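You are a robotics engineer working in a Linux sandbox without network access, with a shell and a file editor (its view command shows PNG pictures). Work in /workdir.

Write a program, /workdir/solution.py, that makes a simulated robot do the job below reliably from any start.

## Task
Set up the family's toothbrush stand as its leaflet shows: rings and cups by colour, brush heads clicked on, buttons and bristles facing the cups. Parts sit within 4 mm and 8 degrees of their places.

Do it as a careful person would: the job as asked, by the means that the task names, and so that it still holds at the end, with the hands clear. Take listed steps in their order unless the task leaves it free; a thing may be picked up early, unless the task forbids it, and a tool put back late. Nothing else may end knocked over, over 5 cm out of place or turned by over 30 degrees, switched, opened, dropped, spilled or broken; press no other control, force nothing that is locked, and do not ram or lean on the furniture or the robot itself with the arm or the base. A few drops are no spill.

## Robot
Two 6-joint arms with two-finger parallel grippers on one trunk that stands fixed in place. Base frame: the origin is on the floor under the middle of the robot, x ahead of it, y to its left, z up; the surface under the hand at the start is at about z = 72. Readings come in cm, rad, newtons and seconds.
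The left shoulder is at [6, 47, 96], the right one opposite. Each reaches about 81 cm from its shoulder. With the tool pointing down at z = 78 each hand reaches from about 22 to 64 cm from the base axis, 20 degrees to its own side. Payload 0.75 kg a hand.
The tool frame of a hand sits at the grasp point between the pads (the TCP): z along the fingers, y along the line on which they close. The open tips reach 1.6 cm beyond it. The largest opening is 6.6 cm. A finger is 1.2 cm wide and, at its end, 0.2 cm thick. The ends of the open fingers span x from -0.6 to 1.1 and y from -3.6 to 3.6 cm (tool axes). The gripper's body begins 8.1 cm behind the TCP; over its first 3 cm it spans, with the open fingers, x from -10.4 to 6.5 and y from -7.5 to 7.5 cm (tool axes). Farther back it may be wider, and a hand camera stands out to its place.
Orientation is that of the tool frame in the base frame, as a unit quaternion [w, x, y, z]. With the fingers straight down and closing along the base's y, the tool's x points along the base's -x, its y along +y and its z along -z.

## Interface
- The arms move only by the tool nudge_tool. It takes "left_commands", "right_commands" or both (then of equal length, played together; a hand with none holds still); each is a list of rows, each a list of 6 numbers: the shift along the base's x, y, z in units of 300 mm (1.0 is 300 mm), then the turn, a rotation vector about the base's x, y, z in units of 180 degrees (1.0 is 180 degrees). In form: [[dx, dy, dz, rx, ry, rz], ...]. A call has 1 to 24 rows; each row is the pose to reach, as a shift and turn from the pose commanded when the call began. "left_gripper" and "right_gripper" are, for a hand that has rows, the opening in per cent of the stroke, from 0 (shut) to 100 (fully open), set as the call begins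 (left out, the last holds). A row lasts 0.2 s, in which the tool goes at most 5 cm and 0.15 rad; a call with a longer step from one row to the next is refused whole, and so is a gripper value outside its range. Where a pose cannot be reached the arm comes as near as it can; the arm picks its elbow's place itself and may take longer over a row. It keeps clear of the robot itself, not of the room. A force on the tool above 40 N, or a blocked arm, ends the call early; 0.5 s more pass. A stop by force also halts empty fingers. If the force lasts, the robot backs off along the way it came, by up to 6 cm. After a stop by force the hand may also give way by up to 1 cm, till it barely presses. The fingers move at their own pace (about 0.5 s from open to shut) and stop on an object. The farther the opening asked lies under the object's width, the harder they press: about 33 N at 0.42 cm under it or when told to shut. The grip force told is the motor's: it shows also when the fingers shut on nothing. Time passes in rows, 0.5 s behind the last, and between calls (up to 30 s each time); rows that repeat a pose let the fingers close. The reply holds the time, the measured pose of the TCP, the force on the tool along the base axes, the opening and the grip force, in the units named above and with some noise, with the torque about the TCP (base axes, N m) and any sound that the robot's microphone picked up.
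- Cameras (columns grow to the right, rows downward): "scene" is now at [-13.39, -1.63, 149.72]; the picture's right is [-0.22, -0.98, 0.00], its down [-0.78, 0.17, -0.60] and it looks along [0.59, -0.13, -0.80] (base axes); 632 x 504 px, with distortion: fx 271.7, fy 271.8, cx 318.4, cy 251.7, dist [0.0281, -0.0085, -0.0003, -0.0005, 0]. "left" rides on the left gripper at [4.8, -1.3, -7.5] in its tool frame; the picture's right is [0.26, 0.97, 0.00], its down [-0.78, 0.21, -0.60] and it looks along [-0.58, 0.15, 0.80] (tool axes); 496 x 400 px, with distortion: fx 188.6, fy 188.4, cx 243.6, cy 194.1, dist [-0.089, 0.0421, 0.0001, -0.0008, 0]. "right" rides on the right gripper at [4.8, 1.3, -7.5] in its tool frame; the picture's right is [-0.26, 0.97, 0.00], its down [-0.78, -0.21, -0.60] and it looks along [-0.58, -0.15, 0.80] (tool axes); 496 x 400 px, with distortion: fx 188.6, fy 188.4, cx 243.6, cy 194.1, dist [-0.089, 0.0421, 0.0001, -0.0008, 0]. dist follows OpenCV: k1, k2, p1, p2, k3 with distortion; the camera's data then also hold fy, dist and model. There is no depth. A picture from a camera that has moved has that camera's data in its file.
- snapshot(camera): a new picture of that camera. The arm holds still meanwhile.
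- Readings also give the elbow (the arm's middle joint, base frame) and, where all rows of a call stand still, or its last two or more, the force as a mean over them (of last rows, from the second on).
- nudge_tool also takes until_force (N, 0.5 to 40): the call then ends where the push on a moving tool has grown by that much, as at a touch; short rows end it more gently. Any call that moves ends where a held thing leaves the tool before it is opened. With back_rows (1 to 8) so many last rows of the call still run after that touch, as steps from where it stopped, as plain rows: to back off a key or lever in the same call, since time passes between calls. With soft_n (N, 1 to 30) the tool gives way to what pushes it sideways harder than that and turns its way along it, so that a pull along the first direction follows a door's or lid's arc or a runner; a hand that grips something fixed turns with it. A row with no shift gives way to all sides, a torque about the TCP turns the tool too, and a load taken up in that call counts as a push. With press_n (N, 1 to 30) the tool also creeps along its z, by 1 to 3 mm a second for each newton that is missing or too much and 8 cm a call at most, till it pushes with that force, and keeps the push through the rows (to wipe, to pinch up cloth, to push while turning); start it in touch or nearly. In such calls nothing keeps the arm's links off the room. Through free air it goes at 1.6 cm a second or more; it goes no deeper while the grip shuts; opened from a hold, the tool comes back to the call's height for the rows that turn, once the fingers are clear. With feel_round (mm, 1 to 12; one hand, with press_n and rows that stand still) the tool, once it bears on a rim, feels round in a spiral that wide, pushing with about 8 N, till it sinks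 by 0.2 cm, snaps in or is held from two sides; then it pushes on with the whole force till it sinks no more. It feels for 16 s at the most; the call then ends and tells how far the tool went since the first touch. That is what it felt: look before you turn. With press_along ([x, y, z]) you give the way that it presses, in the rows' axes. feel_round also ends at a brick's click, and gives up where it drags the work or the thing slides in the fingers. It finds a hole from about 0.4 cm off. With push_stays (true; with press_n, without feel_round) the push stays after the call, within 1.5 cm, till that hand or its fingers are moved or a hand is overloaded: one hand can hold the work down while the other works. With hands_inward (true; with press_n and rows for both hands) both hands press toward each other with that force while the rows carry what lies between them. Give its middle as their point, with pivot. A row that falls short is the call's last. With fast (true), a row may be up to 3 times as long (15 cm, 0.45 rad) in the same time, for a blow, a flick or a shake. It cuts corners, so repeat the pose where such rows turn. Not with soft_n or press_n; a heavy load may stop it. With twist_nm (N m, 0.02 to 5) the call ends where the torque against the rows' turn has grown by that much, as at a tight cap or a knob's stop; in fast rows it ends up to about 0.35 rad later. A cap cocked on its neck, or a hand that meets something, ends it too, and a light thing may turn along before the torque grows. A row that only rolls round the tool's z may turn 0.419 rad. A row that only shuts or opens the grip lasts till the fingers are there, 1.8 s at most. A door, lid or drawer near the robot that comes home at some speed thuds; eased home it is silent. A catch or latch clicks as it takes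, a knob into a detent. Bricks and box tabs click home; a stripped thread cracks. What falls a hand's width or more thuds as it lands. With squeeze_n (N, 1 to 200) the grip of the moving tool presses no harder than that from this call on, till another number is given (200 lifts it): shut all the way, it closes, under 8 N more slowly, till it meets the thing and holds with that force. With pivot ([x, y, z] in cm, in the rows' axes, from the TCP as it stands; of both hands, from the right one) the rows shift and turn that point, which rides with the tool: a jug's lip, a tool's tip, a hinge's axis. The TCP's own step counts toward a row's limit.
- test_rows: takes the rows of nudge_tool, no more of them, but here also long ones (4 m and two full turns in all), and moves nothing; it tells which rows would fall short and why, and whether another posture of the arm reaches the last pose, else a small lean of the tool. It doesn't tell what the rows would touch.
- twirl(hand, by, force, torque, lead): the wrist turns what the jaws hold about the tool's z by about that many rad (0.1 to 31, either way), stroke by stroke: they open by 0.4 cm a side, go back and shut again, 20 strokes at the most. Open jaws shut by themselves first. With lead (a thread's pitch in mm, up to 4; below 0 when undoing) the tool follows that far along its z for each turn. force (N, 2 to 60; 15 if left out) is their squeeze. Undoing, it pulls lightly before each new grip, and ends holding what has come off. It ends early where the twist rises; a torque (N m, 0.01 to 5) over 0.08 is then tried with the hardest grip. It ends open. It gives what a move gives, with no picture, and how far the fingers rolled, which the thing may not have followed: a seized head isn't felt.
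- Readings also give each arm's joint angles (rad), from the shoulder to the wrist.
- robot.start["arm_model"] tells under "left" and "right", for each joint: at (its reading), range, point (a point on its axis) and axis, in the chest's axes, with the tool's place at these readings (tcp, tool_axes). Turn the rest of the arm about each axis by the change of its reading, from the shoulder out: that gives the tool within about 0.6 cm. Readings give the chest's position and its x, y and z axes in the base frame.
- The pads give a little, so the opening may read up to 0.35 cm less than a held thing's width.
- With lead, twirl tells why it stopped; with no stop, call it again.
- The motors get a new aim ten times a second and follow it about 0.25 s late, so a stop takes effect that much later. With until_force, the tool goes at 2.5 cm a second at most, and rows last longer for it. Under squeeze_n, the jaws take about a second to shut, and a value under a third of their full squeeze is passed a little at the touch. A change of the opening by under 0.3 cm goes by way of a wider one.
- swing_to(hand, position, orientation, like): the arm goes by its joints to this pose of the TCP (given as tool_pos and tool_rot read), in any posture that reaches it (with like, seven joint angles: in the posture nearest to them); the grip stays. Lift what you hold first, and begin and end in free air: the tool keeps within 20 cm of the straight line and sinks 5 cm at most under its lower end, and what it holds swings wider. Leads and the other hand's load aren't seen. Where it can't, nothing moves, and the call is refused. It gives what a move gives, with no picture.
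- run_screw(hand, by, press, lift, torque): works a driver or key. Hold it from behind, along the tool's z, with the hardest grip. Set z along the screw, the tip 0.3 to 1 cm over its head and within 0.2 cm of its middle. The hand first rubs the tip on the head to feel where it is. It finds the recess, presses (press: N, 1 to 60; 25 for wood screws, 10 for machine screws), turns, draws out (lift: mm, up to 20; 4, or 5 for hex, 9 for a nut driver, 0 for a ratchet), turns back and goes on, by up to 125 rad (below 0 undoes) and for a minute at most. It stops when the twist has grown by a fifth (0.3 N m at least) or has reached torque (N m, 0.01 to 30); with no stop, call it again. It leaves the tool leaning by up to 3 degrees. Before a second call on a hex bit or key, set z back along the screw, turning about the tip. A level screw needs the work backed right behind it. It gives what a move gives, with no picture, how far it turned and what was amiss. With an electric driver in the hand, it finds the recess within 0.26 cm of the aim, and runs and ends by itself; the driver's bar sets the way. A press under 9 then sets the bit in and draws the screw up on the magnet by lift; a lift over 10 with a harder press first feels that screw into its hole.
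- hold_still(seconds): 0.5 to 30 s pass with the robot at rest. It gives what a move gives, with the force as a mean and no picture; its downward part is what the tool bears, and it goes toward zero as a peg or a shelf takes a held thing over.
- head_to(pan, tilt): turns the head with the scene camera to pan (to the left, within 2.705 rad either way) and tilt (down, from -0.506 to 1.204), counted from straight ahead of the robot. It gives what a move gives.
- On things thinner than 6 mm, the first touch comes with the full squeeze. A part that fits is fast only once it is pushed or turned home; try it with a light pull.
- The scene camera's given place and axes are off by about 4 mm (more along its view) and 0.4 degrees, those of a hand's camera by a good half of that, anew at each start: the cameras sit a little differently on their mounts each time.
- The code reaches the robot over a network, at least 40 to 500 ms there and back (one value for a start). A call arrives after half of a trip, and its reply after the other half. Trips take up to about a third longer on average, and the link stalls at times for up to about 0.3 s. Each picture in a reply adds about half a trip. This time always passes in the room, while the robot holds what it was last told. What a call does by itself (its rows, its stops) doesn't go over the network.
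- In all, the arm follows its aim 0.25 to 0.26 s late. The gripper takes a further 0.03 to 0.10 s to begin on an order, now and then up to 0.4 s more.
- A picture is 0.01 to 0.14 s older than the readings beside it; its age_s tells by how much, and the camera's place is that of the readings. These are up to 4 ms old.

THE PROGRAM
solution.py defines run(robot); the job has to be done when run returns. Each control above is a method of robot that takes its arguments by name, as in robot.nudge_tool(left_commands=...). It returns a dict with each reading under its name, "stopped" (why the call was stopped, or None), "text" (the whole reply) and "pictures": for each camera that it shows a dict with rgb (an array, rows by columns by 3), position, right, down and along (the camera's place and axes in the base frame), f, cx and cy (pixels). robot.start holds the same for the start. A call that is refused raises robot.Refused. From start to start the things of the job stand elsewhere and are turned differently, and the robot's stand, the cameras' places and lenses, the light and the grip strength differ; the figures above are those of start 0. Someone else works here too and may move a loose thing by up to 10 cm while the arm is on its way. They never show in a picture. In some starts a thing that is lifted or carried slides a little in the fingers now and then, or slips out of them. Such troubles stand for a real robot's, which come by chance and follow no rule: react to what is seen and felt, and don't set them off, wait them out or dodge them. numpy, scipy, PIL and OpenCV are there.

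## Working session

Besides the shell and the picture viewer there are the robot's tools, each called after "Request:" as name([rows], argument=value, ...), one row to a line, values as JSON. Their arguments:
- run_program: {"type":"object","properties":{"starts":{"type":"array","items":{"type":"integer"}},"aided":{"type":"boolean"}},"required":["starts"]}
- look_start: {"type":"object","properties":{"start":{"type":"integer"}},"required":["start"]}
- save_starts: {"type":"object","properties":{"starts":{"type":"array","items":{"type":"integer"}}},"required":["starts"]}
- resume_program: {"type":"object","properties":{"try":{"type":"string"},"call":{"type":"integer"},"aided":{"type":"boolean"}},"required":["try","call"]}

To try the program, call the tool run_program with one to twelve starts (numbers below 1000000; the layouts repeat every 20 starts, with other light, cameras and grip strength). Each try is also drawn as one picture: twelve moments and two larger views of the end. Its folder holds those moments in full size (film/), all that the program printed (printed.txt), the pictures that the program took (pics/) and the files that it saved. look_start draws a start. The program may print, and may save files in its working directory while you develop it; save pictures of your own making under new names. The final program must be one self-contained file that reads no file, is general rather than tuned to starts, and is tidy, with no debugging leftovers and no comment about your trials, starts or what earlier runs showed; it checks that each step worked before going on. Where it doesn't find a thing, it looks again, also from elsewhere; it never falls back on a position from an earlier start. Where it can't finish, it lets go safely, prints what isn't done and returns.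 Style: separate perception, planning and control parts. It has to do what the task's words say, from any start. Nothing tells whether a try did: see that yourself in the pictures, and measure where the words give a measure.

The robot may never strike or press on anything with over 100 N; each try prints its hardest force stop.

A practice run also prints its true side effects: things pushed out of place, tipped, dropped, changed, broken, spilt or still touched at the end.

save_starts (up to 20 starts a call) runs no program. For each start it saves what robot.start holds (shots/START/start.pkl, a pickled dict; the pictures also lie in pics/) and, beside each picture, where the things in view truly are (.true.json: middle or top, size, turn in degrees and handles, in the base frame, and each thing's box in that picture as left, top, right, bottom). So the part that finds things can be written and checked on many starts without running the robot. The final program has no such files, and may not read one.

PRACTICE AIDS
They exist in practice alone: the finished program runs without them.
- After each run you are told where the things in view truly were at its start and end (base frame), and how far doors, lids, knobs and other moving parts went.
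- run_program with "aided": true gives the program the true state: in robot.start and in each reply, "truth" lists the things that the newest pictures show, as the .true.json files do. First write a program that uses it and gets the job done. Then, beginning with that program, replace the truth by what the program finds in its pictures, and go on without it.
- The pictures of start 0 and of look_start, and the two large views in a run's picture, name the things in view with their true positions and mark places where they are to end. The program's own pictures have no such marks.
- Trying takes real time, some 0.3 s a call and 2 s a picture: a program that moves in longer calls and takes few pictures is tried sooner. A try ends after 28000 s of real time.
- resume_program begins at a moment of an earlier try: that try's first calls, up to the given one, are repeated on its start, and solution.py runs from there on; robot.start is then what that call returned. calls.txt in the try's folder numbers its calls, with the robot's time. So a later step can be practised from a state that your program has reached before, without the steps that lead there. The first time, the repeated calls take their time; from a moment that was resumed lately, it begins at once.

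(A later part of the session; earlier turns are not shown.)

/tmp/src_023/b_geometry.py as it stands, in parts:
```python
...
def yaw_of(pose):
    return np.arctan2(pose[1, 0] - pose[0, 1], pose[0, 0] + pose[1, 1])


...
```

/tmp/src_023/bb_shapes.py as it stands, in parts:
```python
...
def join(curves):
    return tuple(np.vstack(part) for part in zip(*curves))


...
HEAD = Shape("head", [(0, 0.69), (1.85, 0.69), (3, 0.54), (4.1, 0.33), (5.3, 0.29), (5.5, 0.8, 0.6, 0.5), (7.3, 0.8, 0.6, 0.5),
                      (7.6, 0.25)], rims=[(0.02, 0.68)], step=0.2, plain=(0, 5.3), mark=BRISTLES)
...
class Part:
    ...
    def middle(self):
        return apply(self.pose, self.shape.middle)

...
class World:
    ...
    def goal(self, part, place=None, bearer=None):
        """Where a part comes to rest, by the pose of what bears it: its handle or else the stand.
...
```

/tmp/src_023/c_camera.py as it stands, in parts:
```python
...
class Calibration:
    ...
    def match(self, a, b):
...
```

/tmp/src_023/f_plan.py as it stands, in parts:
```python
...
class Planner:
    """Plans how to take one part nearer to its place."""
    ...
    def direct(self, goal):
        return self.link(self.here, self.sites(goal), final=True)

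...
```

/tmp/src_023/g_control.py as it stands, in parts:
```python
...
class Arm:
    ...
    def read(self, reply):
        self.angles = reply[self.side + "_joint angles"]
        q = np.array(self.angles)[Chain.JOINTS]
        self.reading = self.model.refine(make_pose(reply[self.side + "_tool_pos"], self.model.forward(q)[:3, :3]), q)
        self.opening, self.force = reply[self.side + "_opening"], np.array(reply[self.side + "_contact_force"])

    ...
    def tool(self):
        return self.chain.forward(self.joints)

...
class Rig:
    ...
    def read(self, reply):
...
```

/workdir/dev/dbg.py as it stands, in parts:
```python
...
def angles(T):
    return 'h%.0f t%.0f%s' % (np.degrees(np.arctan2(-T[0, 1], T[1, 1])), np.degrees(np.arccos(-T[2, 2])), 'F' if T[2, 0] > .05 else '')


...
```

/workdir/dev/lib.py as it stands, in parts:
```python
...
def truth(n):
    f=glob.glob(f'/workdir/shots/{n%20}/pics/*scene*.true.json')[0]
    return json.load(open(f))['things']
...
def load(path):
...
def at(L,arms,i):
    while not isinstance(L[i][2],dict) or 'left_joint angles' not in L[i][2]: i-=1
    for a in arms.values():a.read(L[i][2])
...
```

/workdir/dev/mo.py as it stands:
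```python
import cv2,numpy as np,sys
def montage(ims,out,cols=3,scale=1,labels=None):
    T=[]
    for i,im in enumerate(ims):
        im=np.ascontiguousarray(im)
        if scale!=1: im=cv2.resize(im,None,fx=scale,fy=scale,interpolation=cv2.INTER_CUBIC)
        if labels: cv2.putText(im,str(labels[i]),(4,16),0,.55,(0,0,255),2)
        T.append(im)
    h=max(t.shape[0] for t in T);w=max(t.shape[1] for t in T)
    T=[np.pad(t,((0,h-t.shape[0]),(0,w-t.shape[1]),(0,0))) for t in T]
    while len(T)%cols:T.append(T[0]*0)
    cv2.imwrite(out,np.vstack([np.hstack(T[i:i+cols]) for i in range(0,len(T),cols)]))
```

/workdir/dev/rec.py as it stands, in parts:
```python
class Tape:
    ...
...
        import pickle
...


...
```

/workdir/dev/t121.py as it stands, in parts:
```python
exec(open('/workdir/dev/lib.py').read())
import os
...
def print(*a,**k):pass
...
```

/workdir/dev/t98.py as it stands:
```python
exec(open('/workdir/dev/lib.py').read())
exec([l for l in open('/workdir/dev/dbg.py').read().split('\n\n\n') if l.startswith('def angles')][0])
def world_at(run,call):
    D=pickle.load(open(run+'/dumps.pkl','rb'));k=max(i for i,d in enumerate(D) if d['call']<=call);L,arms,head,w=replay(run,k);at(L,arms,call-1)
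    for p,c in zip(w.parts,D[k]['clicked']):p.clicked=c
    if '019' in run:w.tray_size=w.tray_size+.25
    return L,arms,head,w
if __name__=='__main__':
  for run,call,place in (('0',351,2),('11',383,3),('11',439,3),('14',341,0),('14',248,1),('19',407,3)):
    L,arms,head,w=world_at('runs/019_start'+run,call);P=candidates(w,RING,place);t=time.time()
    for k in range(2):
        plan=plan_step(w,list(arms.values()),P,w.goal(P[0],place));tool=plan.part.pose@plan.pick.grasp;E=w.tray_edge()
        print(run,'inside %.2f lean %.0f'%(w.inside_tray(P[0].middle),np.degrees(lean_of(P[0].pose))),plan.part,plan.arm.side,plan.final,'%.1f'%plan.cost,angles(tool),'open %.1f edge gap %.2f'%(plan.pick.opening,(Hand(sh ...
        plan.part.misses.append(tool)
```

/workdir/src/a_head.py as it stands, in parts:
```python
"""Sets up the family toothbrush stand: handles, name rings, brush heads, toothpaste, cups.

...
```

```bash
cd /workdir; grep -E "^(head|adjust)|study|roll|seat head|staged|Setback" runs/023_start126/log.txt | sed -n '1,60p' | cut -c1-170; echo; for f in runs/0{19,2}*_start*/log.txt; do grep -H -A16 -E "^head .* staged" $f | grep -E "head . .* staged|   staged" | cut -c1-140; done
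```

```text
handle 0 right staged 5.3 h12 t25 h30 t25 210.4 133
   staged 0.65 [ 0.02  0.1  -0.05] 261.7 161
   study 0.65 mark 0.81 views 2 [ 0.04  0.01 -0.02] yaw -156.1 -> -162.4 733.9 420
head 1 left final 0.2 h18 t35 h2 t35 733.9 420
   roll 3.7
   roll 0.7
   roll -0.4
   roll 0.0
   seat head 0.62 mark 0.89 n 198 fronts 2 aside 0.03 above -0.16 lean 0.7 turn 4.5 824.2 476
   study 0.67 mark 0.54 views 2 [-0.08  0.06  0.03] yaw -130.3 -> -131.0 831.6 480
head 2 left final 2.9 h29 t42 h-21 t42 831.6 480
   roll -1.3
   roll -0.1
   roll -2.9
   roll -4.3
   seat head 0.65 mark 0.92 n 199 fronts 2 aside 0.02 above -0.25 lean 0.2 turn 2.7 904.4 530
   study 0.53 mark 0.83 views 2 [ 0.04  0.07 -0.02] yaw 155.3 -> 170.2 912.9 534
head 0 left final 2.2 h-20 t25 h-11 t25 912.9 534
   roll 1.1
   roll 2.2
   roll 1.2
   seat head 0.61 mark 0.89 n 194 fronts 2 aside 0.01 above -0.25 lean 0.5 turn 6.2 991.7 582
adjust head 0 left 0.1 by -2.4 h7 t35 991.7 582
   seat head 0.55 mark 0.92 n 100 fronts 2 aside 0.05 above -0.27 lean 0.3 turn 4.6 1027.3 605
head 3 left staged 11.7 h-41 t14 h-20 t15 1027.3 605
   roll 7.7
   roll 6.8
   staged 0.17 [-0.55  0.01 -0.01] 1066.6 627
Setback: the head isn't seen where it was put.
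head 3 right final 7.2 h-176 t21F h10 t66 1132.9 670
   seat head 0.54 mark 0.70 n 256 fronts 2 aside 0.02 above -0.17 lean 0.6 turn -172.9 1245.9 737
head 3 right staged 17.2 h37 t34 h150 t35 1245.9 737
Setback: the arm was stopped: stopped in row 9 (right hand): the force on the tool passed its limit at 54 N (the readings are from after the stop); the commanded pose is 
Setback: the arm was stopped: stopped in row 6 (right hand): the force on the tool passed its limit at 53 N (the readings are from after the stop); the commanded pose is 
Setback: the arm was stopped: stopped in row 7 (right hand): the force on the tool passed its limit at 46 N (the readings are from after the stop); the commanded pose is 
Setback: the arm was stopped: stopped in row 7 (right hand): the force on the tool passed its limit at 43 N (the readings are from after the stop); the commanded pose is 
Setback: the arm was stopped: stopped in row 5 (right hand): the force on the tool passed its limit at 40 N (the readings are from after the stop); the commanded pose is 

runs/019_start4/log.txt:head 3 right staged 2.0 h10 t25 h170 t25 1502.2 864
runs/019_start4/log.txt-   staged 0.57 [ 0.01 -0.35 -0.04] 1569.8 891
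runs/019_start5/log.txt:head 0 right staged 6.0 h30 t15 h-30 t15 1529.2 853
runs/019_start5/log.txt-   staged 0.77 [-0.02  0.1  -0.04] 1577.3 874
runs/019_start8/log.txt:head 0 left staged 3.4 h11 t14 h30 t15 1514.7 754
runs/019_start8/log.txt-   staged 0.80 [ 0.18 -0.34 -0.01] 1583.4 774
runs/020_start23/log.txt:head 1 left staged 6.0 h-79 t36 h63 t35 1207.3 552
runs/020_start23/log.txt-   staged 0.65 [-0.06 -0.4  -0.04] 1286.8 579
runs/020_start23/log.txt:head 2 left staged 17.3 h-12 t43 h-153 t42 1518.5 693
runs/020_start23/log.txt:head 2 left staged 20.1 h168 t41F h27 t35F 1560.6 707
runs/020_start23/log.txt:head 2 left staged 21.6 h-23 t40 h-163 t35 1614.3 727
runs/020_start23/log.txt:head 2 left staged 23.5 h7 t65 h-133 t58 1672.4 746
runs/020_start23/log.txt:head 2 left staged 26.8 h168 t39F h27 t35F 1708.3 760
runs/020_start23/log.txt:head 2 left staged 29.5 h-22 t39 h-163 t35 1758.0 779
runs/020_start23/log.txt:head 2 left staged 28.7 h127 t29F h-13 t25F 1811.6 799
runs/020_start23/log.txt:head 2 left staged 28.9 h167 t43F h27 t35F 1850.9 813
runs/020_start26/log.txt:head 1 left staged 5.8 h-77 t36 h60 t35 1014.9 538
runs/020_start26/log.txt-   staged 0.66 [-0.05 -0.43 -0.01] 1096.6 566
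runs/020_start26/log.txt:head 2 left staged 11.7 h-0 t41 h-161 t42 1288.8 671
runs/020_start26/log.txt-   staged 0.43 [ 0.43  0.05 -0.03] 1341.6 696
runs/020_start26/log.txt:head 3 left staged 11.6 h-120 t25 h40 t25 1682.8 894
runs/020_start26/log.txt-   staged 0.72 [ 0.16 -0.23 -0.  ] 1745.9 922
runs/020_start26/log.txt:head 3 left staged 16.3 h-18 t50 h-170 t50 1845.5 974
runs/020_start26/log.txt-   staged 0.44 [ 0.23 -0.11 -0.03] 1908.9 999
runs/020_start29/log.txt:head 2 right staged 6.2 h180 t0 h-19 t0 893.5 485
runs/020_start29/log.txt-   staged 0.76 [0.21 0.04 0.01] 952.5 510
runs/020_start29/log.txt:head 2 right staged 10.2 h52 t39 h149 t35 1036.7 559
runs/020_start29/log.txt-   staged 0.54 [ 0.15  0.09 -0.02] 1104.5 582
runs/020_start29/log.txt:head 0 left staged 14.1 h-110 t25 h51 t25 1209.0 643
runs/020_start29/log.txt-   staged 0.76 [ 0.07  0.16 -0.01] 1272.1 671
runs/020_start29/log.txt:head 0 left staged 8.9 h-66 t43 h31 t42 1368.5 724
runs/020_start29/log.txt-   staged 0.51 [-0.04 -0.18  0.  ] 1426.3 749
runs/020_start29/log.txt:head 3 right staged 7.4 h-11 t34 h159 t35 1636.1 862
runs/020_start30/log.txt:head 1 left staged 12.4 h6 t35 h-160 t35 992.4 497
runs/020_start30/log.txt-   staged 0.41 [ 0.1   0.1  -0.02] 1052.1 523
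runs/020_start32/log.txt:head 1 left staged 10.3 h4 t42 h-160 t42 1104.1 538
runs/020_start32/log.txt:head 1 left staged 18.9 h-131 t47 h10 t42F 1265.4 622
runs/020_start32/log.txt:head 1 right staged 7.3 h180 t1 h-20 t0 1401.7 682
runs/020_start32/log.txt-   staged 0.84 [ 0.14  0.36 -0.  ] 1486.0 706
runs/020_start33/log.txt:head 1 left staged 8.5 h-27 t26 h112 t25 1278.5 659
runs/020_start34/log.txt:head 1 left staged 10.6 h-72 t36 h60 t35 1082.0 498
runs/020_start35/log.txt:head 1 left staged 6.3 h-170 t15 h-10 t15 1242.0 579
runs/020_start35/log.txt-   staged 0.83 [-0.01 -0.06 -0.01] 1308.5 606
runs/020_start35/log.txt:head 1 left staged 10.2 h-42 t33 h89 t35 1406.9 659
runs/020_start35/log.txt-   staged 0.61 [ 0.2  -0.47 -0.02] 1475.3 684
runs/020_start35/log.txt:head 2 left staged 16.6 h180 t1 h-21 t0 1652.2 784
runs/020_start35/log.txt-   staged 0.85 [ 0.24 -0.16  0.01] 1713.7 811
runs/020_start35/log.txt:head 2 left staged 15.6 h-28 t52 h-0 t50 1822.6 862
runs/020_start35/log.txt-   staged 0.50 [-0.23 -0.21 -0.02] 1892.2 886
runs/020_start35/log.txt:head 0 left staged 7.0 h10 t33 h-151 t35 2139.8 1010
runs/020_start35/log.txt-   staged 0.45 [ 0.21  0.08 -0.02] 2201.1 1035
runs/020_start36/log.txt:head 2 right staged 13.2 h-12 t52 h150 t50 1294.3 714
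runs/020_start37/log.txt:head 3 right staged 7.2 h-19 t26 h160 t25 2252.3 1099
runs/020_start37/log.txt:head 3 right staged 54.9 h149 t5F h90 t6F 2387.8 1170
runs/020_start37/log.txt:head 3 right staged 18.5 h-26 t47 h0 t35F 2431.0 1178
runs/020_start38/log.txt:head 1 left staged 12.6 h-6 t40 h-168 t42 898.5 437
runs/020_start38/log.txt-   staged 0.62 [ 0.24 -0.28 -0.  ] 961.0 463
runs/020_start38/log.txt:head 2 right staged 6.3 h170 t16 h-34 t15 1105.8 550
runs/020_start38/log.txt-   staged 0.78 [ 0.13  0.18 -0.  ] 1177.1 580
runs/020_start38/log.txt:head 2 right staged 9.9 h26 t35 h137 t35 1271.5 634
runs/020_start38/log.txt-   staged 0.24 [-0.08 -0.19 -0.03] 1348.6 663
runs/020_start38/log.txt:head 0 left staged 8.7 h-71 t35 h61 t35 1617.8 805
runs/020_start38/log.txt:head 0 left staged 11.5 h-90 t34 h71 t35 1772.5 888
runs/020_start38/log.txt-   staged 0.80 [ 0.05 -0.3  -0.01] 1850.0 914
runs/022_start100/log.txt:head 2 right staged 6.8 h59 t15 h-12 t15 1126.2 651
runs/022_start100/log.txt-   staged 0.77 [0.07 0.06 0.03] 1174.1 675
runs/022_start105/log.txt:head 2 left staged 17.0 h-40 t50 h-100 t50 815.4 460
runs/022_start105/log.txt-   staged 0.48 [ 0.09 -0.21  0.01] 885.9 488
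runs/022_start105/log.txt-   staged 0.72 [-0.25 -0.23 -0.01] 935.4 512
runs/022_start108/log.txt:head 3 left staged 7.8 h-54 t15 h-31 t15 1049.6 593
runs/022_start108/log.txt-   staged 0.72 [-0.   -0.22  0.01] 1092.8 616
runs/022_start115/log.txt:head 3 left staged 8.0 h-27 t24 h-29 t25 1299.0 762
runs/022_start115/log.txt-   staged 0.66 [0.06 0.03 0.01] 1346.0 787
runs/023_start126/log.txt:head 3 left staged 11.7 h-41 t14 h-20 t15 1027.3 605
runs/023_start126/log.txt-   staged 0.17 [-0.55  0.01 -0.01] 1066.6 627
runs/023_start126/log.txt:head 3 right staged 17.2 h37 t34 h150 t35 1245.9 737
runs/023_start127/log.txt:head 3 left staged 8.6 h-37 t15 h-23 t15 1269.8 693
runs/023_start127/log.txt-   staged 0.68 [ 0.23 -0.09 -0.01] 1316.1 717
```

```bash
cd /workdir; cat dev/dbg.py dev/rec.py; sed -n 30,200p dev/lib.py | grep -E "^def " 
```

```text
DEBUG = {}
real_print = print


def print(*args):
    with open("log.txt", "a") as file:
        real_print(*args, file=file)


def angles(T):
    return 'h%.0f t%.0f%s' % (np.degrees(np.arctan2(-T[0, 1], T[1, 1])), np.degrees(np.arccos(-T[2, 2])), 'F' if T[2, 0] > .05 else '')


def dump(job, tag):
    import pickle
    w = job.world
    DEBUG.setdefault("dumps", []).append(dict(tag=tag, call=len(DEBUG["recorder"].log), stand=w.stand, tray=w.tray, tray_size=w.tray_size, clutter=w.clutter,
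        parts=[(p.pose, p.place, p.seated) for p in w.parts], clicked=[p.clicked for p in w.parts], eyes=[(e.errors, e.gain) for e in [a.eye for a in job.rig.arms] + [job.rig.head]], bias=[a.bias for a in job.rig.arms]))
    pickle.dump(DEBUG["dumps"], open("dumps.pkl", "wb"))


def setback(job):
    DEBUG["setbacks"] = DEBUG.get("setbacks", 0) + 1
    print("   at", DEBUG["t"], len(DEBUG["recorder"].log))
    if DEBUG["setbacks"] > DEBUG.get("most", 10) or DEBUG["t"] > DEBUG.get("cap", 2900):
        raise RuntimeError("dev cap")


class Tape:
    def __init__(self):
        self.count = self.size = 0

    def __len__(self):
        return self.count

    def append(self, record):
        import pickle
        data = pickle.dumps(record)
        with open("tape.%02d" % (self.size // 30000000), "ab") as file:
            file.write(data)
        self.count, self.size = self.count + 1, self.size + len(data)


class Recorder:
    def __init__(self, robot):
        self.robot, self.start, self.Refused, self.log = robot, robot.start, robot.Refused, Tape()
        self.log.append(("start", {}, self.strip(robot.start)))

    def strip(self, reply):
        return {k: ({c: {**p, "rgb": cv2.imencode(".png", p["rgb"], [cv2.IMWRITE_PNG_COMPRESSION, 1])[1]} for c, p in v.items()} if k == "pictures" else v) for k, v in reply.items()}

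    def __getattr__(self, name):
        def call(**args):
            try:
                reply = getattr(self.robot, name)(**args)
            except self.Refused as error:
                self.log.append((name, args, str(error)))
                raise
            self.log.append((name, args, self.strip(reply)))
            return reply
        return call


real_run = run


def run(robot):
    import traceback
    recorder = Recorder(robot)
    DEBUG["recorder"] = recorder
    try:
        real_run(recorder)
    except Exception:
        print(traceback.format_exc())
def plan(v,c,w,h,ppc=30):
def truth(n):
def shape_of(name):
def true_pose(t):
def overlay(v,items,centre=None,half=None,size=300,margin=1.25):
def plot(series,out,W=1500,H=170):
def load(path):
def new_views(path,upto=None):
def calibrated(path,upto=None):
def compare(w,n):
def top_map(w,k=6):
def replay(path,k=0):
def at(L,arms,i):
def view_at(L,arms,head,i):
def _shape(k):return SHAPES[k]
```

```bash
cd /workdir; export OMP_NUM_THREADS=1 OPENBLAS_NUM_THREADS=1; cat > dev/t125.py <<'EOF'
exec(open('/workdir/dev/t98.py').read().split("if __name__")[0])
import re
for run in sys.argv[1:]:
    T=open('runs/'+run+'/log.txt').read()
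    ms=re.findall(r'^head (\d) (\w+) (\w+) (\S+) .* (\d+)$',T,re.M);call=int(ms[0][4])
    L,arms,head,w=world_at('runs/'+run,call);A=list(arms.values())
    H=sorted((p for p in w.parts if p.shape is HEAD),key=lambda p:-p.middle[1]);print(run,[m[:4] for m in ms]);t=time.time()
    for p in H:
        pl=Planner(w,A,p);row=[]
        for place in range(4):
            plan=pl.direct(w.goal(p,place));row.append('%s%5.1f'%(plan.arm.side[0],plan.cost) if plan else '   -  ')
        print('  y %.1f yaw %4.0f'%(p.middle[1],np.degrees(yaw_of(p.pose))),' | '.join(row))
    print('  %.0fs'%(time.time()-t))
EOF
python3 dev/t125.py 023_start126 023_start127 022_start108 022_start115 > /tmp/o1 & python3 dev/t125.py 022_start100 023_start125 023_start129 023_start121 023_start133 > /tmp/o2; wait; cat /tmp/o1 /tmp/o2
```

```text
023_start126 [('1', 'left', 'final', '0.2'), ('2', 'left', 'final', '2.9'), ('0', 'left', 'final', '2.2'), ('3', 'left', 'staged', '11.7'), ('3', 'right', 'final', '7.2'), ('3', 'right', 'staged', '17.2')]
  y 21.4 yaw  139 l  4.6 | l  5.7 |    -   |    -  
  y 14.5 yaw -156 l  0.3 | l  0.3 | l  1.0 | l  3.7
  y 7.5 yaw -130 l  2.4 | l  2.7 | l  3.2 | l  6.1
  y 0.4 yaw  155 l  1.8 | l  1.9 | l  5.4 |    -  
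  4s
023_start127 [('1', 'left', 'final', '1.1'), ('2', 'left', 'final', '8.1'), ('0', 'left', 'final', '2.1'), ('3', 'left', 'staged', '8.6'), ('3', 'right', 'final', '3.1')]
  y 16.6 yaw  143 l 13.6 |    -   |    -   |    -  
  y 9.6 yaw -167 l  0.5 | l  1.0 | l  5.4 | r  5.9
  y 2.6 yaw -139 l  3.4 | l  3.8 | l  6.8 | r 13.6
  y -4.3 yaw  162 l  1.8 | l  2.3 | r  7.7 | r  3.3
  3s
022_start108 [('1', 'left', 'final', '1.4'), ('2', 'left', 'final', '10.1'), ('0', 'left', 'final', '3.2'), ('3', 'left', 'staged', '7.8'), ('3', 'right', 'final', '3.0')]
  y 16.2 yaw  136 l 18.4 |    -   |    -   |    -  
  y 9.2 yaw -167 l  0.6 | l  1.2 | l  7.1 | r  5.0
  y 2.2 yaw -140 l  3.9 | l  4.8 | l  8.3 | l 19.0
  y -4.8 yaw  160 l  3.0 | l  3.7 | l 11.1 | r  5.6
  3s
022_start115 [('1', 'left', 'final', '1.2'), ('2', 'left', 'final', '13.1'), ('0', 'left', 'final', '5.0'), ('3', 'left', 'staged', '8.0'), ('3', 'right', 'final', '3.7')]
  y 16.4 yaw  161 l  3.4 | l  8.2 |    -   |    -  
  y 9.4 yaw -158 l  0.7 | l  1.2 | l  5.2 | r  4.7
  y 2.4 yaw -140 l  3.6 | l  4.0 | l  7.1 | r 15.0
  y -4.6 yaw  163 l  4.1 | l  6.1 | l 11.7 |    -  
  3s
022_start100 [('1', 'left', 'final', '1.3'), ('2', 'right', 'staged', '6.8'), ('2', 'right', 'final', '3.1'), ('0', 'left', 'final', '4.1'), ('3', 'right', 'final', '9.0'), ('3', 'right', 'final', '7.4')]
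  y 11.9 yaw  172 l  1.6 | l  4.8 | r  8.0 | r  8.5
  y 5.0 yaw -167 l  0.7 | l  1.1 | r  2.4 | r  1.6
  y -2.0 yaw -152 l  4.4 | l  5.0 | l  7.2 | r  2.0
  y -9.0 yaw  164 l  6.7 | l  6.8 | l 10.1 | r  6.4
  3s
023_start125 [('1', 'right', 'final', '6.9'), ('2', 'right', 'final', '5.2'), ('2', 'right', 'final', '5.1'), ('0', 'left', 'final', '16.9'), ('3', 'right', 'final', '2.1')]
  y 1.5 yaw  158 r  9.8 | r  5.0 | r  3.6 | r  3.6
  y -5.6 yaw -169 l  5.8 | r  4.2 | r  0.8 | r  0.5
  y -12.6 yaw -133 l 16.2 |    -   | r  7.1 | r  4.0
  y -19.6 yaw  159    -   |    -   | r  3.9 | r  1.6
  2s
023_start129 [('1', 'left', 'final', '5.4'), ('2', 'right', 'final', '7.8'), ('0', 'left', 'final', '7.8'), ('3', 'right', 'final', '4.9')]
  y 6.8 yaw  151 l  9.0 | r 13.1 | r  7.7 | r  7.0
  y -0.1 yaw -158 l  3.5 | l  5.6 | r  2.8 | r  1.4
  y -7.1 yaw -138 l  7.4 | l  8.7 | r 12.6 | r  5.7
  y -14.1 yaw  171 l 18.2 | l 17.5 | r 17.9 | r  4.6
  3s
023_start121 [('1', 'left', 'final', '1.4'), ('2', 'left', 'final', '10.8'), ('0', 'left', 'final', '2.1'), ('3', 'right', 'final', '0.7')]
  y 11.8 yaw  160 l  1.5 | l  3.4 | r  7.4 | r  7.4
  y 4.8 yaw -159 l  1.0 | l  1.5 | r  2.7 | r  1.4
  y -2.2 yaw -149 l  3.8 | l  4.0 | r  4.8 | r  1.7
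  y -9.2 yaw  165 l  2.9 | l  3.0 | r  2.1 | r  0.5
  1s
023_start133 [('1', 'left', 'final', '0.2'), ('2', 'left', 'final', '2.5'), ('0', 'left', 'final', '4.2'), ('3', 'left', 'final', '5.5')]
  y 21.1 yaw  141 l  4.1 | l  4.3 | l  5.3 | l  9.1
  y 14.2 yaw -163 l  0.2 | l  0.2 | l  0.9 | l  3.7
  y 7.3 yaw -145 l  1.1 | l  1.1 | l  1.7 | l  3.7
  y 0.2 yaw  174 l  2.3 | l  2.3 | l  3.1 | l  4.4
  1s
```

```bash
cd /workdir; export OMP_NUM_THREADS=1 OPENBLAS_NUM_THREADS=1; cat > dev/t126.py <<'EOF'
exec(open('/workdir/dev/t98.py').read().split("if __name__")[0])
run,a,b,name=sys.argv[1],int(sys.argv[2]),int(sys.argv[3]),sys.argv[4]
L,arms,head,w=world_at('runs/'+run,a)
for i in range(a,b):
    n,args,r=L[i]
    if isinstance(r,str):print(i,n,'REFUSED');continue
    if n=='snapshot':
        side=args['camera'];T=[t for t in r.get('truth',[]) if name in t['name']]
        print(i,'snap',side,' | '.join('%s y%.0f t%s'%(t['centre'],t['yaw'],t.get('tilt')) for t in T))
    else:
        s='left' if 'left_commands' in args else 'right';at(L,arms,i);A=arms[s]
        print(i,n,s,len(args.get(s+'_commands',[])),A.tool[:3,3].round(2),angles(A.tool),'open',r[s+'_opening'],r[s+'_contact_force'],r.get('heard') or '')
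EOF
python3 dev/t126.py 023_start126 612 630 "brush head"
```

```text
612 snap scene [38.3, 21.6, 76.7] y-120 t0 | [56.9, 16.2, 90.0] y-88 t0 | [56.9, 5.8, 90.0] y-87 t0
613 nudge_tool left 8 [39.47 21.59 78.16] h-41 t14 open 3.39 [0.5, -1.1, -0.6] 
614 nudge_tool left 7 [39.66 21.51 76.95] h-41 t15 open 3.39 [-0.5, 0.2, -1.3] 
615 nudge_tool left 7 [39.63 21.5  76.98] h-40 t14 open 1.19 [0.2, 0.6, -0.4] 
616 nudge_tool left 10 [39.83 21.43 80.53] h-40 t15 open 1.18 [2.8, -1.1, -0.5] 
617 snap left [38.7, 21.7, 80.3] y-120 t4 | [56.9, 16.2, 90.0] y-88 t0 | [56.9, 5.8, 90.0] y-87 t0
618 nudge_tool left 15 [44.31  4.16 79.57] h-23 t15 open 1.18 [-2.5, 4.1, -0.5] 
619 nudge_tool right 20 [ 40.91 -16.04  87.23] h78 t49 open 6.57 [-1.3, 0.1, -1.3] 
620 snap left [43.0, 4.3, 79.3] y-103 t3 | [56.9, 16.2, 90.0] y-88 t0 | [56.9, 5.8, 90.0] y-87 t0
621 snap right [43.0, 4.3, 79.3] y-103 t3 | [56.9, 16.2, 90.0] y-88 t0 | [56.9, 5.8, 90.0] y-87 t0
622 nudge_tool left 9 [44.36  4.07 77.42] h-26 t14 open 1.18 [-1.0, 0.0, -0.4] 
623 nudge_tool left 7 [44.46  3.97 77.02] h-26 t14 open 1.18 [-1.9, 2.3, 3.9] 
624 nudge_tool left 3 [44.45  3.97 77.02] h-26 t14 open 3.47 [-1.6, 1.8, 1.0] 
625 nudge_tool left 9 [43.19  4.47 81.41] h-26 t14 open 3.47 [-0.1, -1.0, -0.1] 
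626 snap left [38.7, 4.0, 73.7] y-85 t85 | [56.9, 16.2, 90.0] y-88 t0 | [56.9, 5.8, 90.0] y-87 t0
627 nudge_tool left 9 [46.34  2.73 82.51] h-26 t14 open 3.47 [3.7, -4.3, -0.4] 
628 nudge_tool left 11 [45.97 23.78 96.16] h-30 t11 open 3.47 [5.2, -4.1, -1.2] 
629 nudge_tool left 14 [29.79 41.96 99.89] h-35 t10 open 3.47 [-2.9, 0.6, -1.8] 
```

```bash
cd /workdir; export OMP_NUM_THREADS=1 OPENBLAS_NUM_THREADS=1; cat > dev/t127.py <<'EOF'
# measured turn of seated parts against truth
exec(open('/workdir/dev/lib.py').read())
import re
for run in sys.argv[1:]:
    T=open(run+'/log.txt').read();L=load(run);n=int(run.split('start')[1])
    t0=[t['centre'] for t in truth(n%20) if 'handle' in t['name']][0];y0=t0[1]-21;place=None;out=[]
    for l in T.split('\n'):
        m=re.match(r'(?:adjust )?(?:\w+ )?(handle|ring|head|tube|cup) (\d) ',l)
        if m:place=int(m[2]);what=l.split()[0][:3]+m[1][:2]
        m=re.match(r'   seat (handle|head|orange tube) \S+ mark (\S+) n \d+ fronts (\d) .* turn (\S+) \S+ (\d+)',l)
        if m and place is not None:
            c=int(m[5]);y=y0+(0 if 'tube' in m[1] else [12.3,5.15,-5.2,-12.3][place]);tt=None
            for i in range(c-1,c-14,-1):
                r=L[i][2]
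                if L[i][0]=='snapshot':
                    tt=next((t for t in r['truth'] if m[1].split()[-1] in t['name'].replace('toothbrush','') and abs(t['centre'][1]-y)<1.5 and t['centre'][0]>55),None)
                    if tt:break
            if tt:
                e=(tt['yaw']+90+90)%180-90
                print(n,c,what,place,m[1][:4],'mark',m[2],'fr',m[3],'seen %5.1f true %4.0f err %5.1f'%(float(m[4]),e,float(m[4])-e))
EOF
python3 dev/t127.py runs/023_start* > /tmp/turns.txt; grep "^130" /tmp/turns.txt; python3 - <<'EOF'
import numpy as np
R=[l.split() for l in open('/tmp/turns.txt')]
for k in ('hand','head','oran'):
    for p in '0123':
        e=np.array([float(r[-1]) for r in R if r[4]==k and r[3]==p and abs(float(r[-1]))<30])
        if len(e):print(k,p,len(e),'mean %.1f sd %.1f max %.1f'%(e.mean(),e.std(),np.abs(e).max()))
print(*[' '.join(r) for r in R if abs(float(r[-1]))>3.5],sep='\n')
EOF
```

```text
130 84 hanha 1 hand mark 0.79 fr 2 seen   7.9 true    1 err   6.9
130 111 adjha 1 hand mark 0.85 fr 2 seen  -6.8 true   -7 err   0.2
130 135 adjha 1 hand mark 0.83 fr 2 seen  -0.1 true   -1 err   0.9
130 185 hanha 2 hand mark 0.82 fr 2 seen  -0.9 true   -1 err   0.1
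130 280 hanha 0 hand mark 0.74 fr 2 seen  -6.7 true   -2 err  -4.7
130 306 adjha 0 hand mark 0.79 fr 2 seen   4.7 true    5 err  -0.3
130 330 adjha 0 hand mark 0.82 fr 2 seen  -1.9 true   -2 err   0.1
130 389 hanha 3 hand mark 0.80 fr 2 seen  -1.0 true   -1 err   0.0
130 429 pinri 1 hand mark 0.76 fr 2 seen  -0.1 true   -1 err   0.9
130 475 greri 2 hand mark 0.91 fr 2 seen  -0.3 true   -1 err   0.7
130 521 bluri 0 hand mark 0.93 fr 2 seen  -2.0 true   -2 err   0.0
130 567 yelri 3 hand mark 0.92 fr 2 seen  -0.3 true   -1 err   0.7
130 632 heahe 1 hand mark 0.96 fr 2 seen  -2.1 true    0 err  -2.1
130 632 heahe 1 head mark 0.94 fr 2 seen   2.0 true    3 err  -1.0
130 686 heahe 2 hand mark 0.70 fr 2 seen   0.1 true   -1 err   1.1
130 686 heahe 2 head mark 0.90 fr 2 seen  -8.0 true   -2 err  -6.0
130 707 adjhe 2 hand mark 0.95 fr 2 seen   0.6 true    2 err  -1.4
130 707 adjhe 2 head mark 0.94 fr 2 seen  -1.0 true    1 err  -2.0
130 765 heahe 0 hand mark 0.96 fr 2 seen  -2.0 true   -2 err   0.0
130 765 heahe 0 head mark 0.94 fr 2 seen  -1.4 true   -2 err   0.6
130 841 heahe 3 hand mark 0.95 fr 2 seen   1.5 true   -1 err   2.5
130 841 heahe 3 head mark 0.91 fr 2 seen   2.9 true    6 err  -3.1
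130 1004 oratu 0 oran mark 0.00 fr 2 seen  -0.8 true   -1 err   0.2
130 1008 oratu 0 hand mark 0.94 fr 2 seen  -1.8 true   -1 err  -0.8
130 1018 oratu 0 hand mark 0.93 fr 2 seen  -0.9 true   -1 err   0.1
130 1022 oratu 0 hand mark 0.94 fr 2 seen   6.4 true   -1 err   7.4
130 1028 oratu 0 hand mark 0.96 fr 2 seen  -2.3 true   -1 err  -1.3
130 1057 adjhe 2 hand mark 0.93 fr 2 seen   2.1 true    2 err   0.1
130 1057 adjhe 2 head mark 0.91 fr 2 seen  -1.8 true    0 err  -1.8
hand 0 71 mean -0.5 sd 2.1 max 7.4
hand 1 32 mean -0.0 sd 1.7 max 6.9
hand 2 35 mean -0.2 sd 0.9 max 3.1
hand 3 36 mean 0.2 sd 0.9 max 2.5
head 0 37 mean -0.1 sd 2.8 max 7.7
head 1 10 mean 0.5 sd 1.1 max 2.5
head 2 14 mean -1.0 sd 1.7 max 6.0
head 3 4 mean -1.5 sd 1.4 max 3.1
oran 0 9 mean 0.0 sd 0.7 max 1.4
121 755 oratu 0 head mark 0.94 fr 2 seen 4.8 true -2 err 6.8
122 752 oratu 0 hand mark 0.94 fr 2 seen -2.6 true 2 err -4.6
122 752 oratu 0 head mark 0.94 fr 2 seen -2.6 true 1 err -3.6
122 758 oratu 0 head mark 0.94 fr 2 seen 8.2 true 1 err 7.2
125 855 oratu 0 hand mark 0.94 fr 2 seen -2.4 true 2 err -4.4
125 865 oratu 0 hand mark 0.88 fr 2 seen -1.9 true 2 err -3.9
126 737 heahe 3 head mark 0.70 fr 2 seen -172.9 true 12 err -184.9
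127 883 oratu 0 hand mark 0.98 fr 2 seen -4.9 true 1 err -5.9
129 754 oratu 0 head mark 0.93 fr 2 seen -4.3 true 0 err -4.3
129 758 oratu 0 hand mark 0.94 fr 2 seen -3.6 true 0 err -3.6
130 84 hanha 1 hand mark 0.79 fr 2 seen 7.9 true 1 err 6.9
130 280 hanha 0 hand mark 0.74 fr 2 seen -6.7 true -2 err -4.7
130 686 heahe 2 head mark 0.90 fr 2 seen -8.0 true -2 err -6.0
130 1022 oratu 0 hand mark 0.94 fr 2 seen 6.4 true -1 err 7.4
133 874 oratu 0 hand mark 0.96 fr 2 seen 4.9 true -1 err 5.9
133 874 oratu 0 head mark 0.94 fr 2 seen 7.9 true 4 err 3.9
133 888 oratu 0 head mark 0.92 fr 2 seen -3.7 true 4 err -7.7
136 658 oratu 0 head mark 0.95 fr 2 seen -4.8 true 1 err -5.8
```

```bash
cd /workdir; sed -n '/^orange tube/,/^adjust/p' runs/023_start130/log.txt | grep -vE "^  (cand|again|rod)|glide 0\.[257]" | sed 's/array//g' | cut -c1-150 | head -90; echo; grep -B14 -A3 "ring wasn't gripped" runs/023_start133/log.txt | cut -c1-150; echo; grep -h -E "gently|farther" runs/023*/log.txt | awk '{$1=$1};1' | paste - - | cut -c1-60 | sort -k6 | column -c 200
```

```text
orange tube 0 right final 9.2 h128 t58 h10 t58 1412.7 841
   seen 0.70 n 125 [-0.2   0.16 -0.08] lean 0.5 1438.8 850
   at grasp [ 1.   0.7 -0.5]
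   gripped 3.2 3.22 [ 0.4  0.4 -0.4] 853
   held 0.68 n 102 spread 0.03 [-0.1  -0.02 -0.11] [-0.1  0.3  0.2] 3.2  0.68 0.68 0.32 0.17 0.14 0.07
   held 0.61 n 102 spread 0.03 [ 0.01  0.01 -0.04] [0.1 0.  0.1] 3.2  0.61 0.63 0.24 0.22 0.34 0.18
   goal fit 0.38 n 641 spread 0.03 [-0.09 -0.23  0.17] [([-0., -0.,  0.]), ([0.01, 0.09, 0.06])] None
   held 0.59 n 215 spread 0.02 [ 0.01 -0.02 -0.08] [ 0.1  0.5 -0.2] 3.2  0.59 0.58 0.35 0.33 0.34 0.34
   hover aside 0.31 above 0.03 lean 0.6 turn 0.5 1478.8 866
   goal fit 0.38 n 622 spread 0.04 [ 0.02 -0.17  0.07] [([ 0., -0., -0.]), ([-0.04,  0.11,  0.13])] None
   held 0.59 n 216 spread 0.02 [-0.03  0.    0.09] [-0.5 -0.3 -0.1] 3.2  0.59 0.59 0.35 0.36 0.36 0.31
   hover aside 0.22 above -0.63 lean 0.2 turn 0.2 1481.3 869
   goal fit 0.39 n 640 spread 0.03 [-0.02 -0.2   0.09] [([-0., -0., -0.]), ([-0.  ,  0.11,  0.1 ])] None
   held 0.58 n 216 spread 0.02 [ 0.01 -0.   -0.08] [0.3 0.2 0.1] 3.2  0.58 0.58 0.37 0.34 0.34 0.30
   hover aside 0.05 above -0.18 lean 0.3 turn -0.1 1483.8 872
   glide 0 [4.8 1.1 3. ] [-5.3 -8.   7.2]
   goal fit 0.39 n 640 spread 0.03 [-0.1  -0.23  0.22] [([-0., -0.,  0.]), ([0.04, 0.12, 0.04])] None
   held 0.53 n 215 spread 0.02 [ 0.02  0.01 -0.18] [-0.9  1.9 -0.4] 3.2  0.53 0.52 0.36 0.32 0.35 0.27
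   hover aside 0.20 above -0.29 lean 2.0 turn 1.1 1492.7 880
   glide 0 [5.  0.2 2.6] [-4.4 -5.   5.2]
   goal fit 0.41 n 623 spread 0.03 [-0.07 -0.22  0.21] [([-0., -0.,  0.]), ([0.04, 0.1 , 0.03])] None
   held 0.56 n 213 spread 0.02 [-0.02 -0.02  0.04] [ 0.9 -0.3  0.5] 3.2  0.56 0.56 0.35 0.36 0.36 0.26
   hover aside 0.37 above -0.18 lean 0.3 turn -1.5 1501.6 888
   goal fit 0.40 n 634 spread 0.03 [-0.07 -0.21  0.21] [([-0., -0.,  0.]), ([0.03, 0.1 , 0.04])] None
   held 0.59 n 216 spread 0.02 [ 0.04 -0.    0.07] [ 0.5 -0.5  0.1] 3.2  0.59 0.59 0.34 0.35 0.32 0.32
   hover aside 0.13 above -0.06 lean 0.9 turn -0.4 1504.1 891
   glide 0 [2.9 1.4 1.7] [-5.5 -7.2  7.8]
   again [ 3.7  2.3 19.2] [-4.3 -6.4  7.7]
   goal fit 0.39 n 635 spread 0.03 [-0.06 -0.2   0.15] [([-0., -0.,  0.]), ([0.03, 0.08, 0.06])] None
   held 0.59 n 217 spread 0.02 [ 0.02  0.01 -0.04] [0.1 0.4 0.1] 3.2  0.59 0.59 0.35 0.33 0.34 0.26
   hover aside 0.17 above -0.05 lean 0.5 turn -0.1 1514.0 900
   glide 0 [4.  1.5 2.3] [-4.4 -6.6  7.9]
   goal fit 0.39 n 637 spread 0.03 [-0.08 -0.18  0.22] [([-0., -0.,  0.]), ([0.04, 0.07, 0.02])] None
   held 0.59 n 217 spread 0.02 [ 0.   -0.   -0.01] [-0.2  0.1 -0.3] 3.2  0.59 0.59 0.34 0.34 0.34 0.33
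   hover aside 0.09 above -0.12 lean 0.2 turn 0.6 1522.7 908
   glide 0 [4.3 0.5 1.8] [-6.4 -7.1  6.7]
   goal fit 0.36 n 634 spread 0.03 [0.06 0.11 0.23] [([0., 0., 0.]), ([-0.05,  0.04,  0.08])] None
   held 0.58 n 218 spread 0.02 [ 0.   -0.01  0.03] [0.5 0.4 0.3] 3.2  0.58 0.58 0.34 0.35 0.37 0.31
   hover aside 0.36 above -0.12 lean 0.4 turn -0.9 1531.3 916
   goal fit 0.39 n 635 spread 0.03 [-0.05 -0.21  0.19] [([-0., -0.,  0.]), ([0.03, 0.1 , 0.05])] None
   held 0.58 n 218 spread 0.02 [ 0.03  0.   -0.1 ] [-0.5  0.4 -0.2] 3.2  0.58 0.58 0.35 0.34 0.32 0.32
   hover aside 0.18 above 0.06 lean 0.6 turn 0.8 1533.7 919
   glide 0 [3.3 0.4 1.9] [-3.  -6.7  7.7]
   again [ 1.5  2.5 17.1] [-2.7 -5.   6.6]
Setback: the orange tube doesn't go into its place.
   at 1543.7 926
   held 0.62 n 102 spread 0.03 [0.01 0.   0.21] [ 0.1 -2.  -0. ] 3.2  0.62 0.63 0.32 0.24 0.19 0.14
   held 0.62 n 102 spread 0.03 [-0.08 -0.    0.  ] [-0.1  0.2 -0.1] 3.2  0.62 0.61 0.28 0.25 0.19 0.13
   goal fit 0.42 n 461 spread 0.04 [ 0.01 -0.18  0.06] [([ 0., -0.,  0.]), ([-0.03,  0.06,  0.03])] None
   held 0.55 n 208 spread 0.02 [ 0.04  0.01 -0.12] [0.6 0.8 0.5] 3.2  0.55 0.55 0.34 0.34 0.31 0.30
   hover aside 0.31 above 0.54 lean 0.4 turn -0.5 1562.7 937
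   goal fit 0.42 n 453 spread 0.03 [-0.03 -0.2   0.1 ] [([-0., -0.,  0.]), ([ 0.02,  0.06, -0.03])] None
   held 0.61 n 211 spread 0.02 [-0.04 -0.02  0.01] [ 0.1 -0.2  0. ] 3.2  0.61 0.61 0.36 0.38 0.34 0.32
   hover aside 0.10 above -0.17 lean 0.3 turn -0.1 1565.3 940
   glide 0 [4.7 0.8 3. ] [-3.6 -5.7  6.4]
   goal fit 0.40 n 453 spread 0.03 [ 0.04 -0.07  0.06] [([ 0., -0.,  0.]), ([-0.08, -0.01,  0.01])] None
   held 0.59 n 210 spread 0.02 [0.01 0.02 0.02] [0.1 0.3 0.1] 3.17  0.59 0.59 0.37 0.35 0.38 0.34
   hover aside 0.16 above -0.35 lean 0.6 turn -0.4 1573.8 948
   glide 0 [2.9 1.  3.2] [-5.1 -8.1  8.5]
   again [ 3.5  1.5 20.5] [-4.8 -7.   9.2]
   goal fit 0.43 n 451 spread 0.03 [-0.08 -0.21  0.14] [([-0., -0.,  0.]), ([ 0.03,  0.11, -0.  ])] None
   held 0.61 n 210 spread 0.02 [ 0.03 -0.01 -0.1 ] [-0.2  0.4  0. ] 3.17  0.61 0.61 0.38 0.36 0.36 0.34
   hover aside 0.13 above -0.26 lean 0.6 turn 0.0 1583.4 957
   glide 0 [4.5 1.5 2.7] [-5.2 -6.6  6.4]
   goal fit 0.42 n 453 spread 0.03 [-0.04 -0.19  0.13] [([-0., -0.,  0.]), ([ 0.02,  0.05, -0.06])] None
   held 0.58 n 210 spread 0.02 [ 0.02 -0.01 -0.05] [ 0.   0.7 -0.1] 3.17  0.58 0.58 0.34 0.37 0.33 0.29
   hover aside 0.07 above -0.06 lean 0.7 turn 0.2 1591.9 965
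   glide 0 [3.8 1.4 2.5] [-5.  -7.7  7.2]
   goal fit 0.44 n 447 spread 0.03 [-0.07 -0.18  0.16] [([-0., -0.,  0.]), ([ 0.05,  0.01, -0.09])] None
   held 0.59 n 211 spread 0.02 [-0.02 -0.01  0.02] [ 0.1 -0.   0. ] 3.17  0.59 0.59 0.36 0.36 0.33 0.35
   hover aside 0.07 above -0.16 lean 0.1 turn 0.1 1600.5 973
   glide 0 [4.1 1.2 2.7] [-4.6 -6.9  7. ]
   goal fit 0.44 n 443 spread 0.03 [-0.08 -0.15  0.15] [([-0., -0.,  0.]), ([ 0.05,  0.02, -0.06])] None
   held 0.57 n 208 spread 0.02 [ 0.04 -0.01 -0.05] [-0.1  0.6 -0.1] 3.17  0.57 0.57 0.35 0.35 0.34 0.33
   hover aside 0.04 above -0.05 lean 0.7 turn -0.2 1609.0 981
   glide 0 [3.1 0.  2.2] [-4.2 -7.5  7.1]
   again [ 0.3  1.2 10.4] [-1.7 -2.3  2. ]
   down [1.7 2.9 3.6] [-2.4 -1.8 -0.1] 1617.7 987
   goal fit 0.46 n 1302 spread 0.09 [-0.05  0.01  0.1 ] [([0.02, 0.03, 0.03]), ([-0.04, -0.02, -0.06]), ([-0.05,  0.02,  0.05]), ([ 0.03, -0.02,  0.05
   seat orange tube 0.62 mark 0.00 n 392 fronts 2 aside 0.10 above -0.16 lean 0.4 turn -0.8 1651.6 1004
   goal fit 0.60 n 25 spread 0.19 [0.01 0.01 0.06] [([ 0.03, -0.04,  0.03]), ([-0.02,  0.04,  0.01])] None
   socket [ 0.    0.   -0.15]
   seat handle 0.53 mark 0.94 n 207 fronts 2 aside 0.13 above 0.10 lean 1.5 turn -1.8 1658.7 1008
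   goal fit 0.53 n 202 spread 0.15 [-0.23  0.07  0.05] [([-0.16,  0.01,  0.05]), ([ 0.01,  0.03, -0.02])] False
   seat yellow ring 0.62 mark 0.00 n 138 fronts 2 aside 0.00 above -0.01 lean 3.5 turn 0.0 1658.7 1008
   goal fit 0.53 n 202 spread 0.15 [-0.23  0.06  0.05] [([-0.16,  0.01,  0.05]), ([ 0.01,  0.03, -0.02])] False
   seat head 0.51 mark 0.90 n 129 fronts 2 aside 0.02 above -0.03 lean 0.2 turn 2.9 1658.7 1008
   goal fit 0.64 n 59 spread 0.17 [-0.01  0.13  0.06] [([-0.01,  0.08,  0.04])] None
   socket [ 0.    0.   -0.15]
   seat handle 0.50 mark 0.93 n 181 fronts 2 aside 0.22 above 0.08 lean 1.3 turn -0.9 1679.2 1018

   hover aside 0.07 above 0.15 lean 0.5 turn 0.0 781.0 368
   down [ 0.8 -0.6  0.9] [-5.8  3.7  0.7] 789.9 371
   goal fit 0.41 n 651 spread 0.10 [-0.03  0.07 -0.  ] [array([-0.02, -0.09,  0.1 ]), array([ 0.06, -0.02,  0.03]), array([-0.03, -0.07,  0.16]), arra
   socket [ 0.01 -0.02 -0.13]
   seat handle 0.46 mark 0.93 n 398 fronts 2 aside 0.07 above 0.07 lean 0.3 turn 0.2 812.5 382
   goal fit 0.53 n 480 spread 0.02 [-0.13 -0.03  0.  ] [array([ 0.  , -0.  , -0.01]), array([0.01, 0.01, 0.  ]), array([ 0.  , -0.01,  0.01]), array([
   seat green ring 0.61 mark 0.00 n 269 fronts 2 aside 0.04 above -0.06 lean 0.7 turn 0.0 812.5 382
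blue ring 0 left final 0.5 h-10 t25 h-20 t25 812.5 382
   presence riY:10/3
   seen 0.72 n 83 [-0.    0.08  0.01] lean 0.1 823.2 389
   farther [ 0. -0. -0.]
   at grasp [ 0.6  0.9 -1.1]
   gently 0.0
   gripped 0.0 2.32 [ 0.5  1.1 -1.3] 392
Setback: the blue ring wasn't gripped.
   at 838.4 394
  again handle True 0.48 mark 0.91 n 919
  again handle True 0.48 mark 0.91 n 1138
bash: column: command not found
```

```bash
cd /workdir; sed -n '/^blue cup/,/^yellow cup/p' runs/023_start125/log.txt | grep -vE "^  (again|rod)|glide 0\.[257]" | sed 's/array//g' | cut -c1-150 | head -70;  grep -A22 "^head 2" runs/023_start125/log.txt | grep -vE "glide 0\.[257]" | sed 's/array//g' | cut -c1-150 | head -50
```

```text
blue cup 0 right staged 3.2 h80 t35 h50 t35 1930.0 971
   seen 0.63 n 183 [ 0.03 -0.02 -0.09] lean 0.4 1953.1 982
   at grasp [-0.7  1.3  0.1]
   gripped 5.34 5.51 [-0.9  1.4  0.3] 985
   held 0.59 n 127 spread 0.04 [-0.03  0.02 -0.02] [ 0.1 -0.1 -0.1] 5.34  0.59 0.59
   held 0.52 n 128 spread 0.04 [-0.    0.02 -0.02] [ 0.1 -0.1 -0. ] 5.34  0.52 0.52
   staged 0.36 [ 0.24 -0.12 -0.16] 1992.0 997
Setback: the blue cup isn't seen where it was put.
   at 1992.0 997
blue cup 0 left final 1.8 h-100 t43 h-70 t42 2061.9 1037
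   seen 0.59 n 184 [-0.01 -0.07  0.1 ] lean 1.2 2076.8 1044
   at grasp [-0.1 -0.1  0.9]
   gripped 5.28 5.51 [ 0.8 -0.4  0.6] 1047
   held 0.61 n 136 spread 0.03 [-0.15  0.09 -0.16] [ 0.5 -0.3 -0.4] 5.28  0.61 0.61
   held 0.59 n 132 spread 0.03 [-0.02 -0.05 -0.04] [-0.6  0.4  0.5] 5.28  0.59 0.62
   goal fit 0.37 n 543 spread 0.04 [-0.07 -0.04 -0.04] [([ 0., -0., -0.]), ([-0.15,  0.09,  0.08])] None
   held 0.53 n 264 spread 0.02 [ 0.02 -0.01  0.1 ] [ 0.  -0.2 -0. ] 5.28  0.53 0.55
   hover aside 0.14 above 0.04 lean 0.1 turn 0.0 2102.3 1056
   glide 0 [-0.1  1.  -6.7] [-5.6  4.5  6.3]
   down [ 0.2  0.3 -0.4] [-2.3  0.8  0.3] 2110.4 1061
   goal fit 0.41 n 558 spread 0.12 [-0.1   0.07  0.03] [([ 0.04, -0.01,  0.01]), ([-0.1 ,  0.06,  0.  ])] None
   seat blue cup 0.65 mark 0.00 n 319 fronts 0 aside 0.10 above -0.18 lean 0.8 turn 0.0 2115.0 1065
yellow cup 3 right final 0.3 h-70 t36 h70 t35 2115.0 1065
head 2 right final 5.2 h-2 t35 h28 t35 1078.6 548
   presence cuB:2
Setback: the blue cup isn't seen where it was.
   at 1104.4 561
  again handle True 0.57 mark 0.93 n 913
  again handle True 0.58 mark 0.96 n 878
  again handle True 0.55 mark 0.92 n 908
  again handle True 0.50 mark 0.96 n 757
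  again blue ring True 0.66 mark 0.00 n 512
  again pink ring True 0.61 mark 0.00 n 471
  again green ring True 0.64 mark 0.00 n 526
  again yellow ring True 0.63 mark 0.00 n 524
  again head False 0.62 mark 0.16 n 427
  again head False 0.67 mark 0.24 n 356
  again head True 0.55 mark 0.61 n 438
  again head False 0.63 mark 0.20 n 340
  again orange tube False 0.72 mark 0.00 n 873
  again blue cup False 0.64 mark 0.00 n 1200
  again pink cup False 0.59 mark 0.00 n 1240
  again green cup False 0.59 mark 0.00 n 1160
  again yellow cup False 0.67 mark 0.00 n 1231
   study 0.66 mark 0.84 views 2 [ 0.1  -0.    0.04] yaw 162.5 -> 149.0 1195.0 609
head 2 right final 5.1 h-1 t35 h28 t35 1195.0 609
   seen 0.60 n 63 [-0.3  -0.01 -0.07] lean 0.2 1220.7 622
   at grasp [ 0.2 -0.9 -1.7]
   gripped 1.29 1.38 [-0.1 -0.2 -1.4] 625
   held 0.70 n 42 spread 0.09 [-0.05  0.01  0.25] [ 0.3 -2.5 -0.2] 1.28  0.70 0.70
   roll 10.3
   held 0.68 n 41 spread 0.09 [0.02 0.   0.01] [-0.   0.1  0. ] 1.28  0.68 0.70
   roll -0.8
   goal fit 0.60 n 237 spread 0.03 [-0.23 -0.04 -0.11] [([ 0., -0.,  0.]), ([-0.,  0., -0.])] True
   held 0.73 n 82 spread 0.03 [-0.08  0.01  0.08] [ 0.1 -2.8 -0.1] 1.28  0.69 0.73
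   roll -0.2
   hover aside 0.29 above 0.38 lean 3.1 turn -0.0 1250.7 636
   goal fit 0.61 n 250 spread 0.03 [-0.25 -0.06 -0.1 ] [([-0.01, -0.  , -0.01]), ([0.01, 0.  , 0.01])] True
   held 0.74 n 87 spread 0.03 [ 0.03  0.   -0.02] [-0.5  4.7  0.3] 1.28  0.74 0.76
   roll -0.7
   hover aside 0.13 above 0.15 lean 4.5 turn -0.3 1254.1 639
   goal fit 0.59 n 225 spread 0.03 [-0.18 -0.03 -0.12] [([-0.01, -0.01,  0.  ]), ([ 0.01,  0.01, -0.  ])] True
   held 0.73 n 88 spread 0.03 [0.01 0.02 0.03] [-0.2  0.2  0.1] 1.28  0.73 0.74
   roll -2.3
   hover aside 0.11 above -0.23 lean 0.6 turn -1.2 1258.2 642
```

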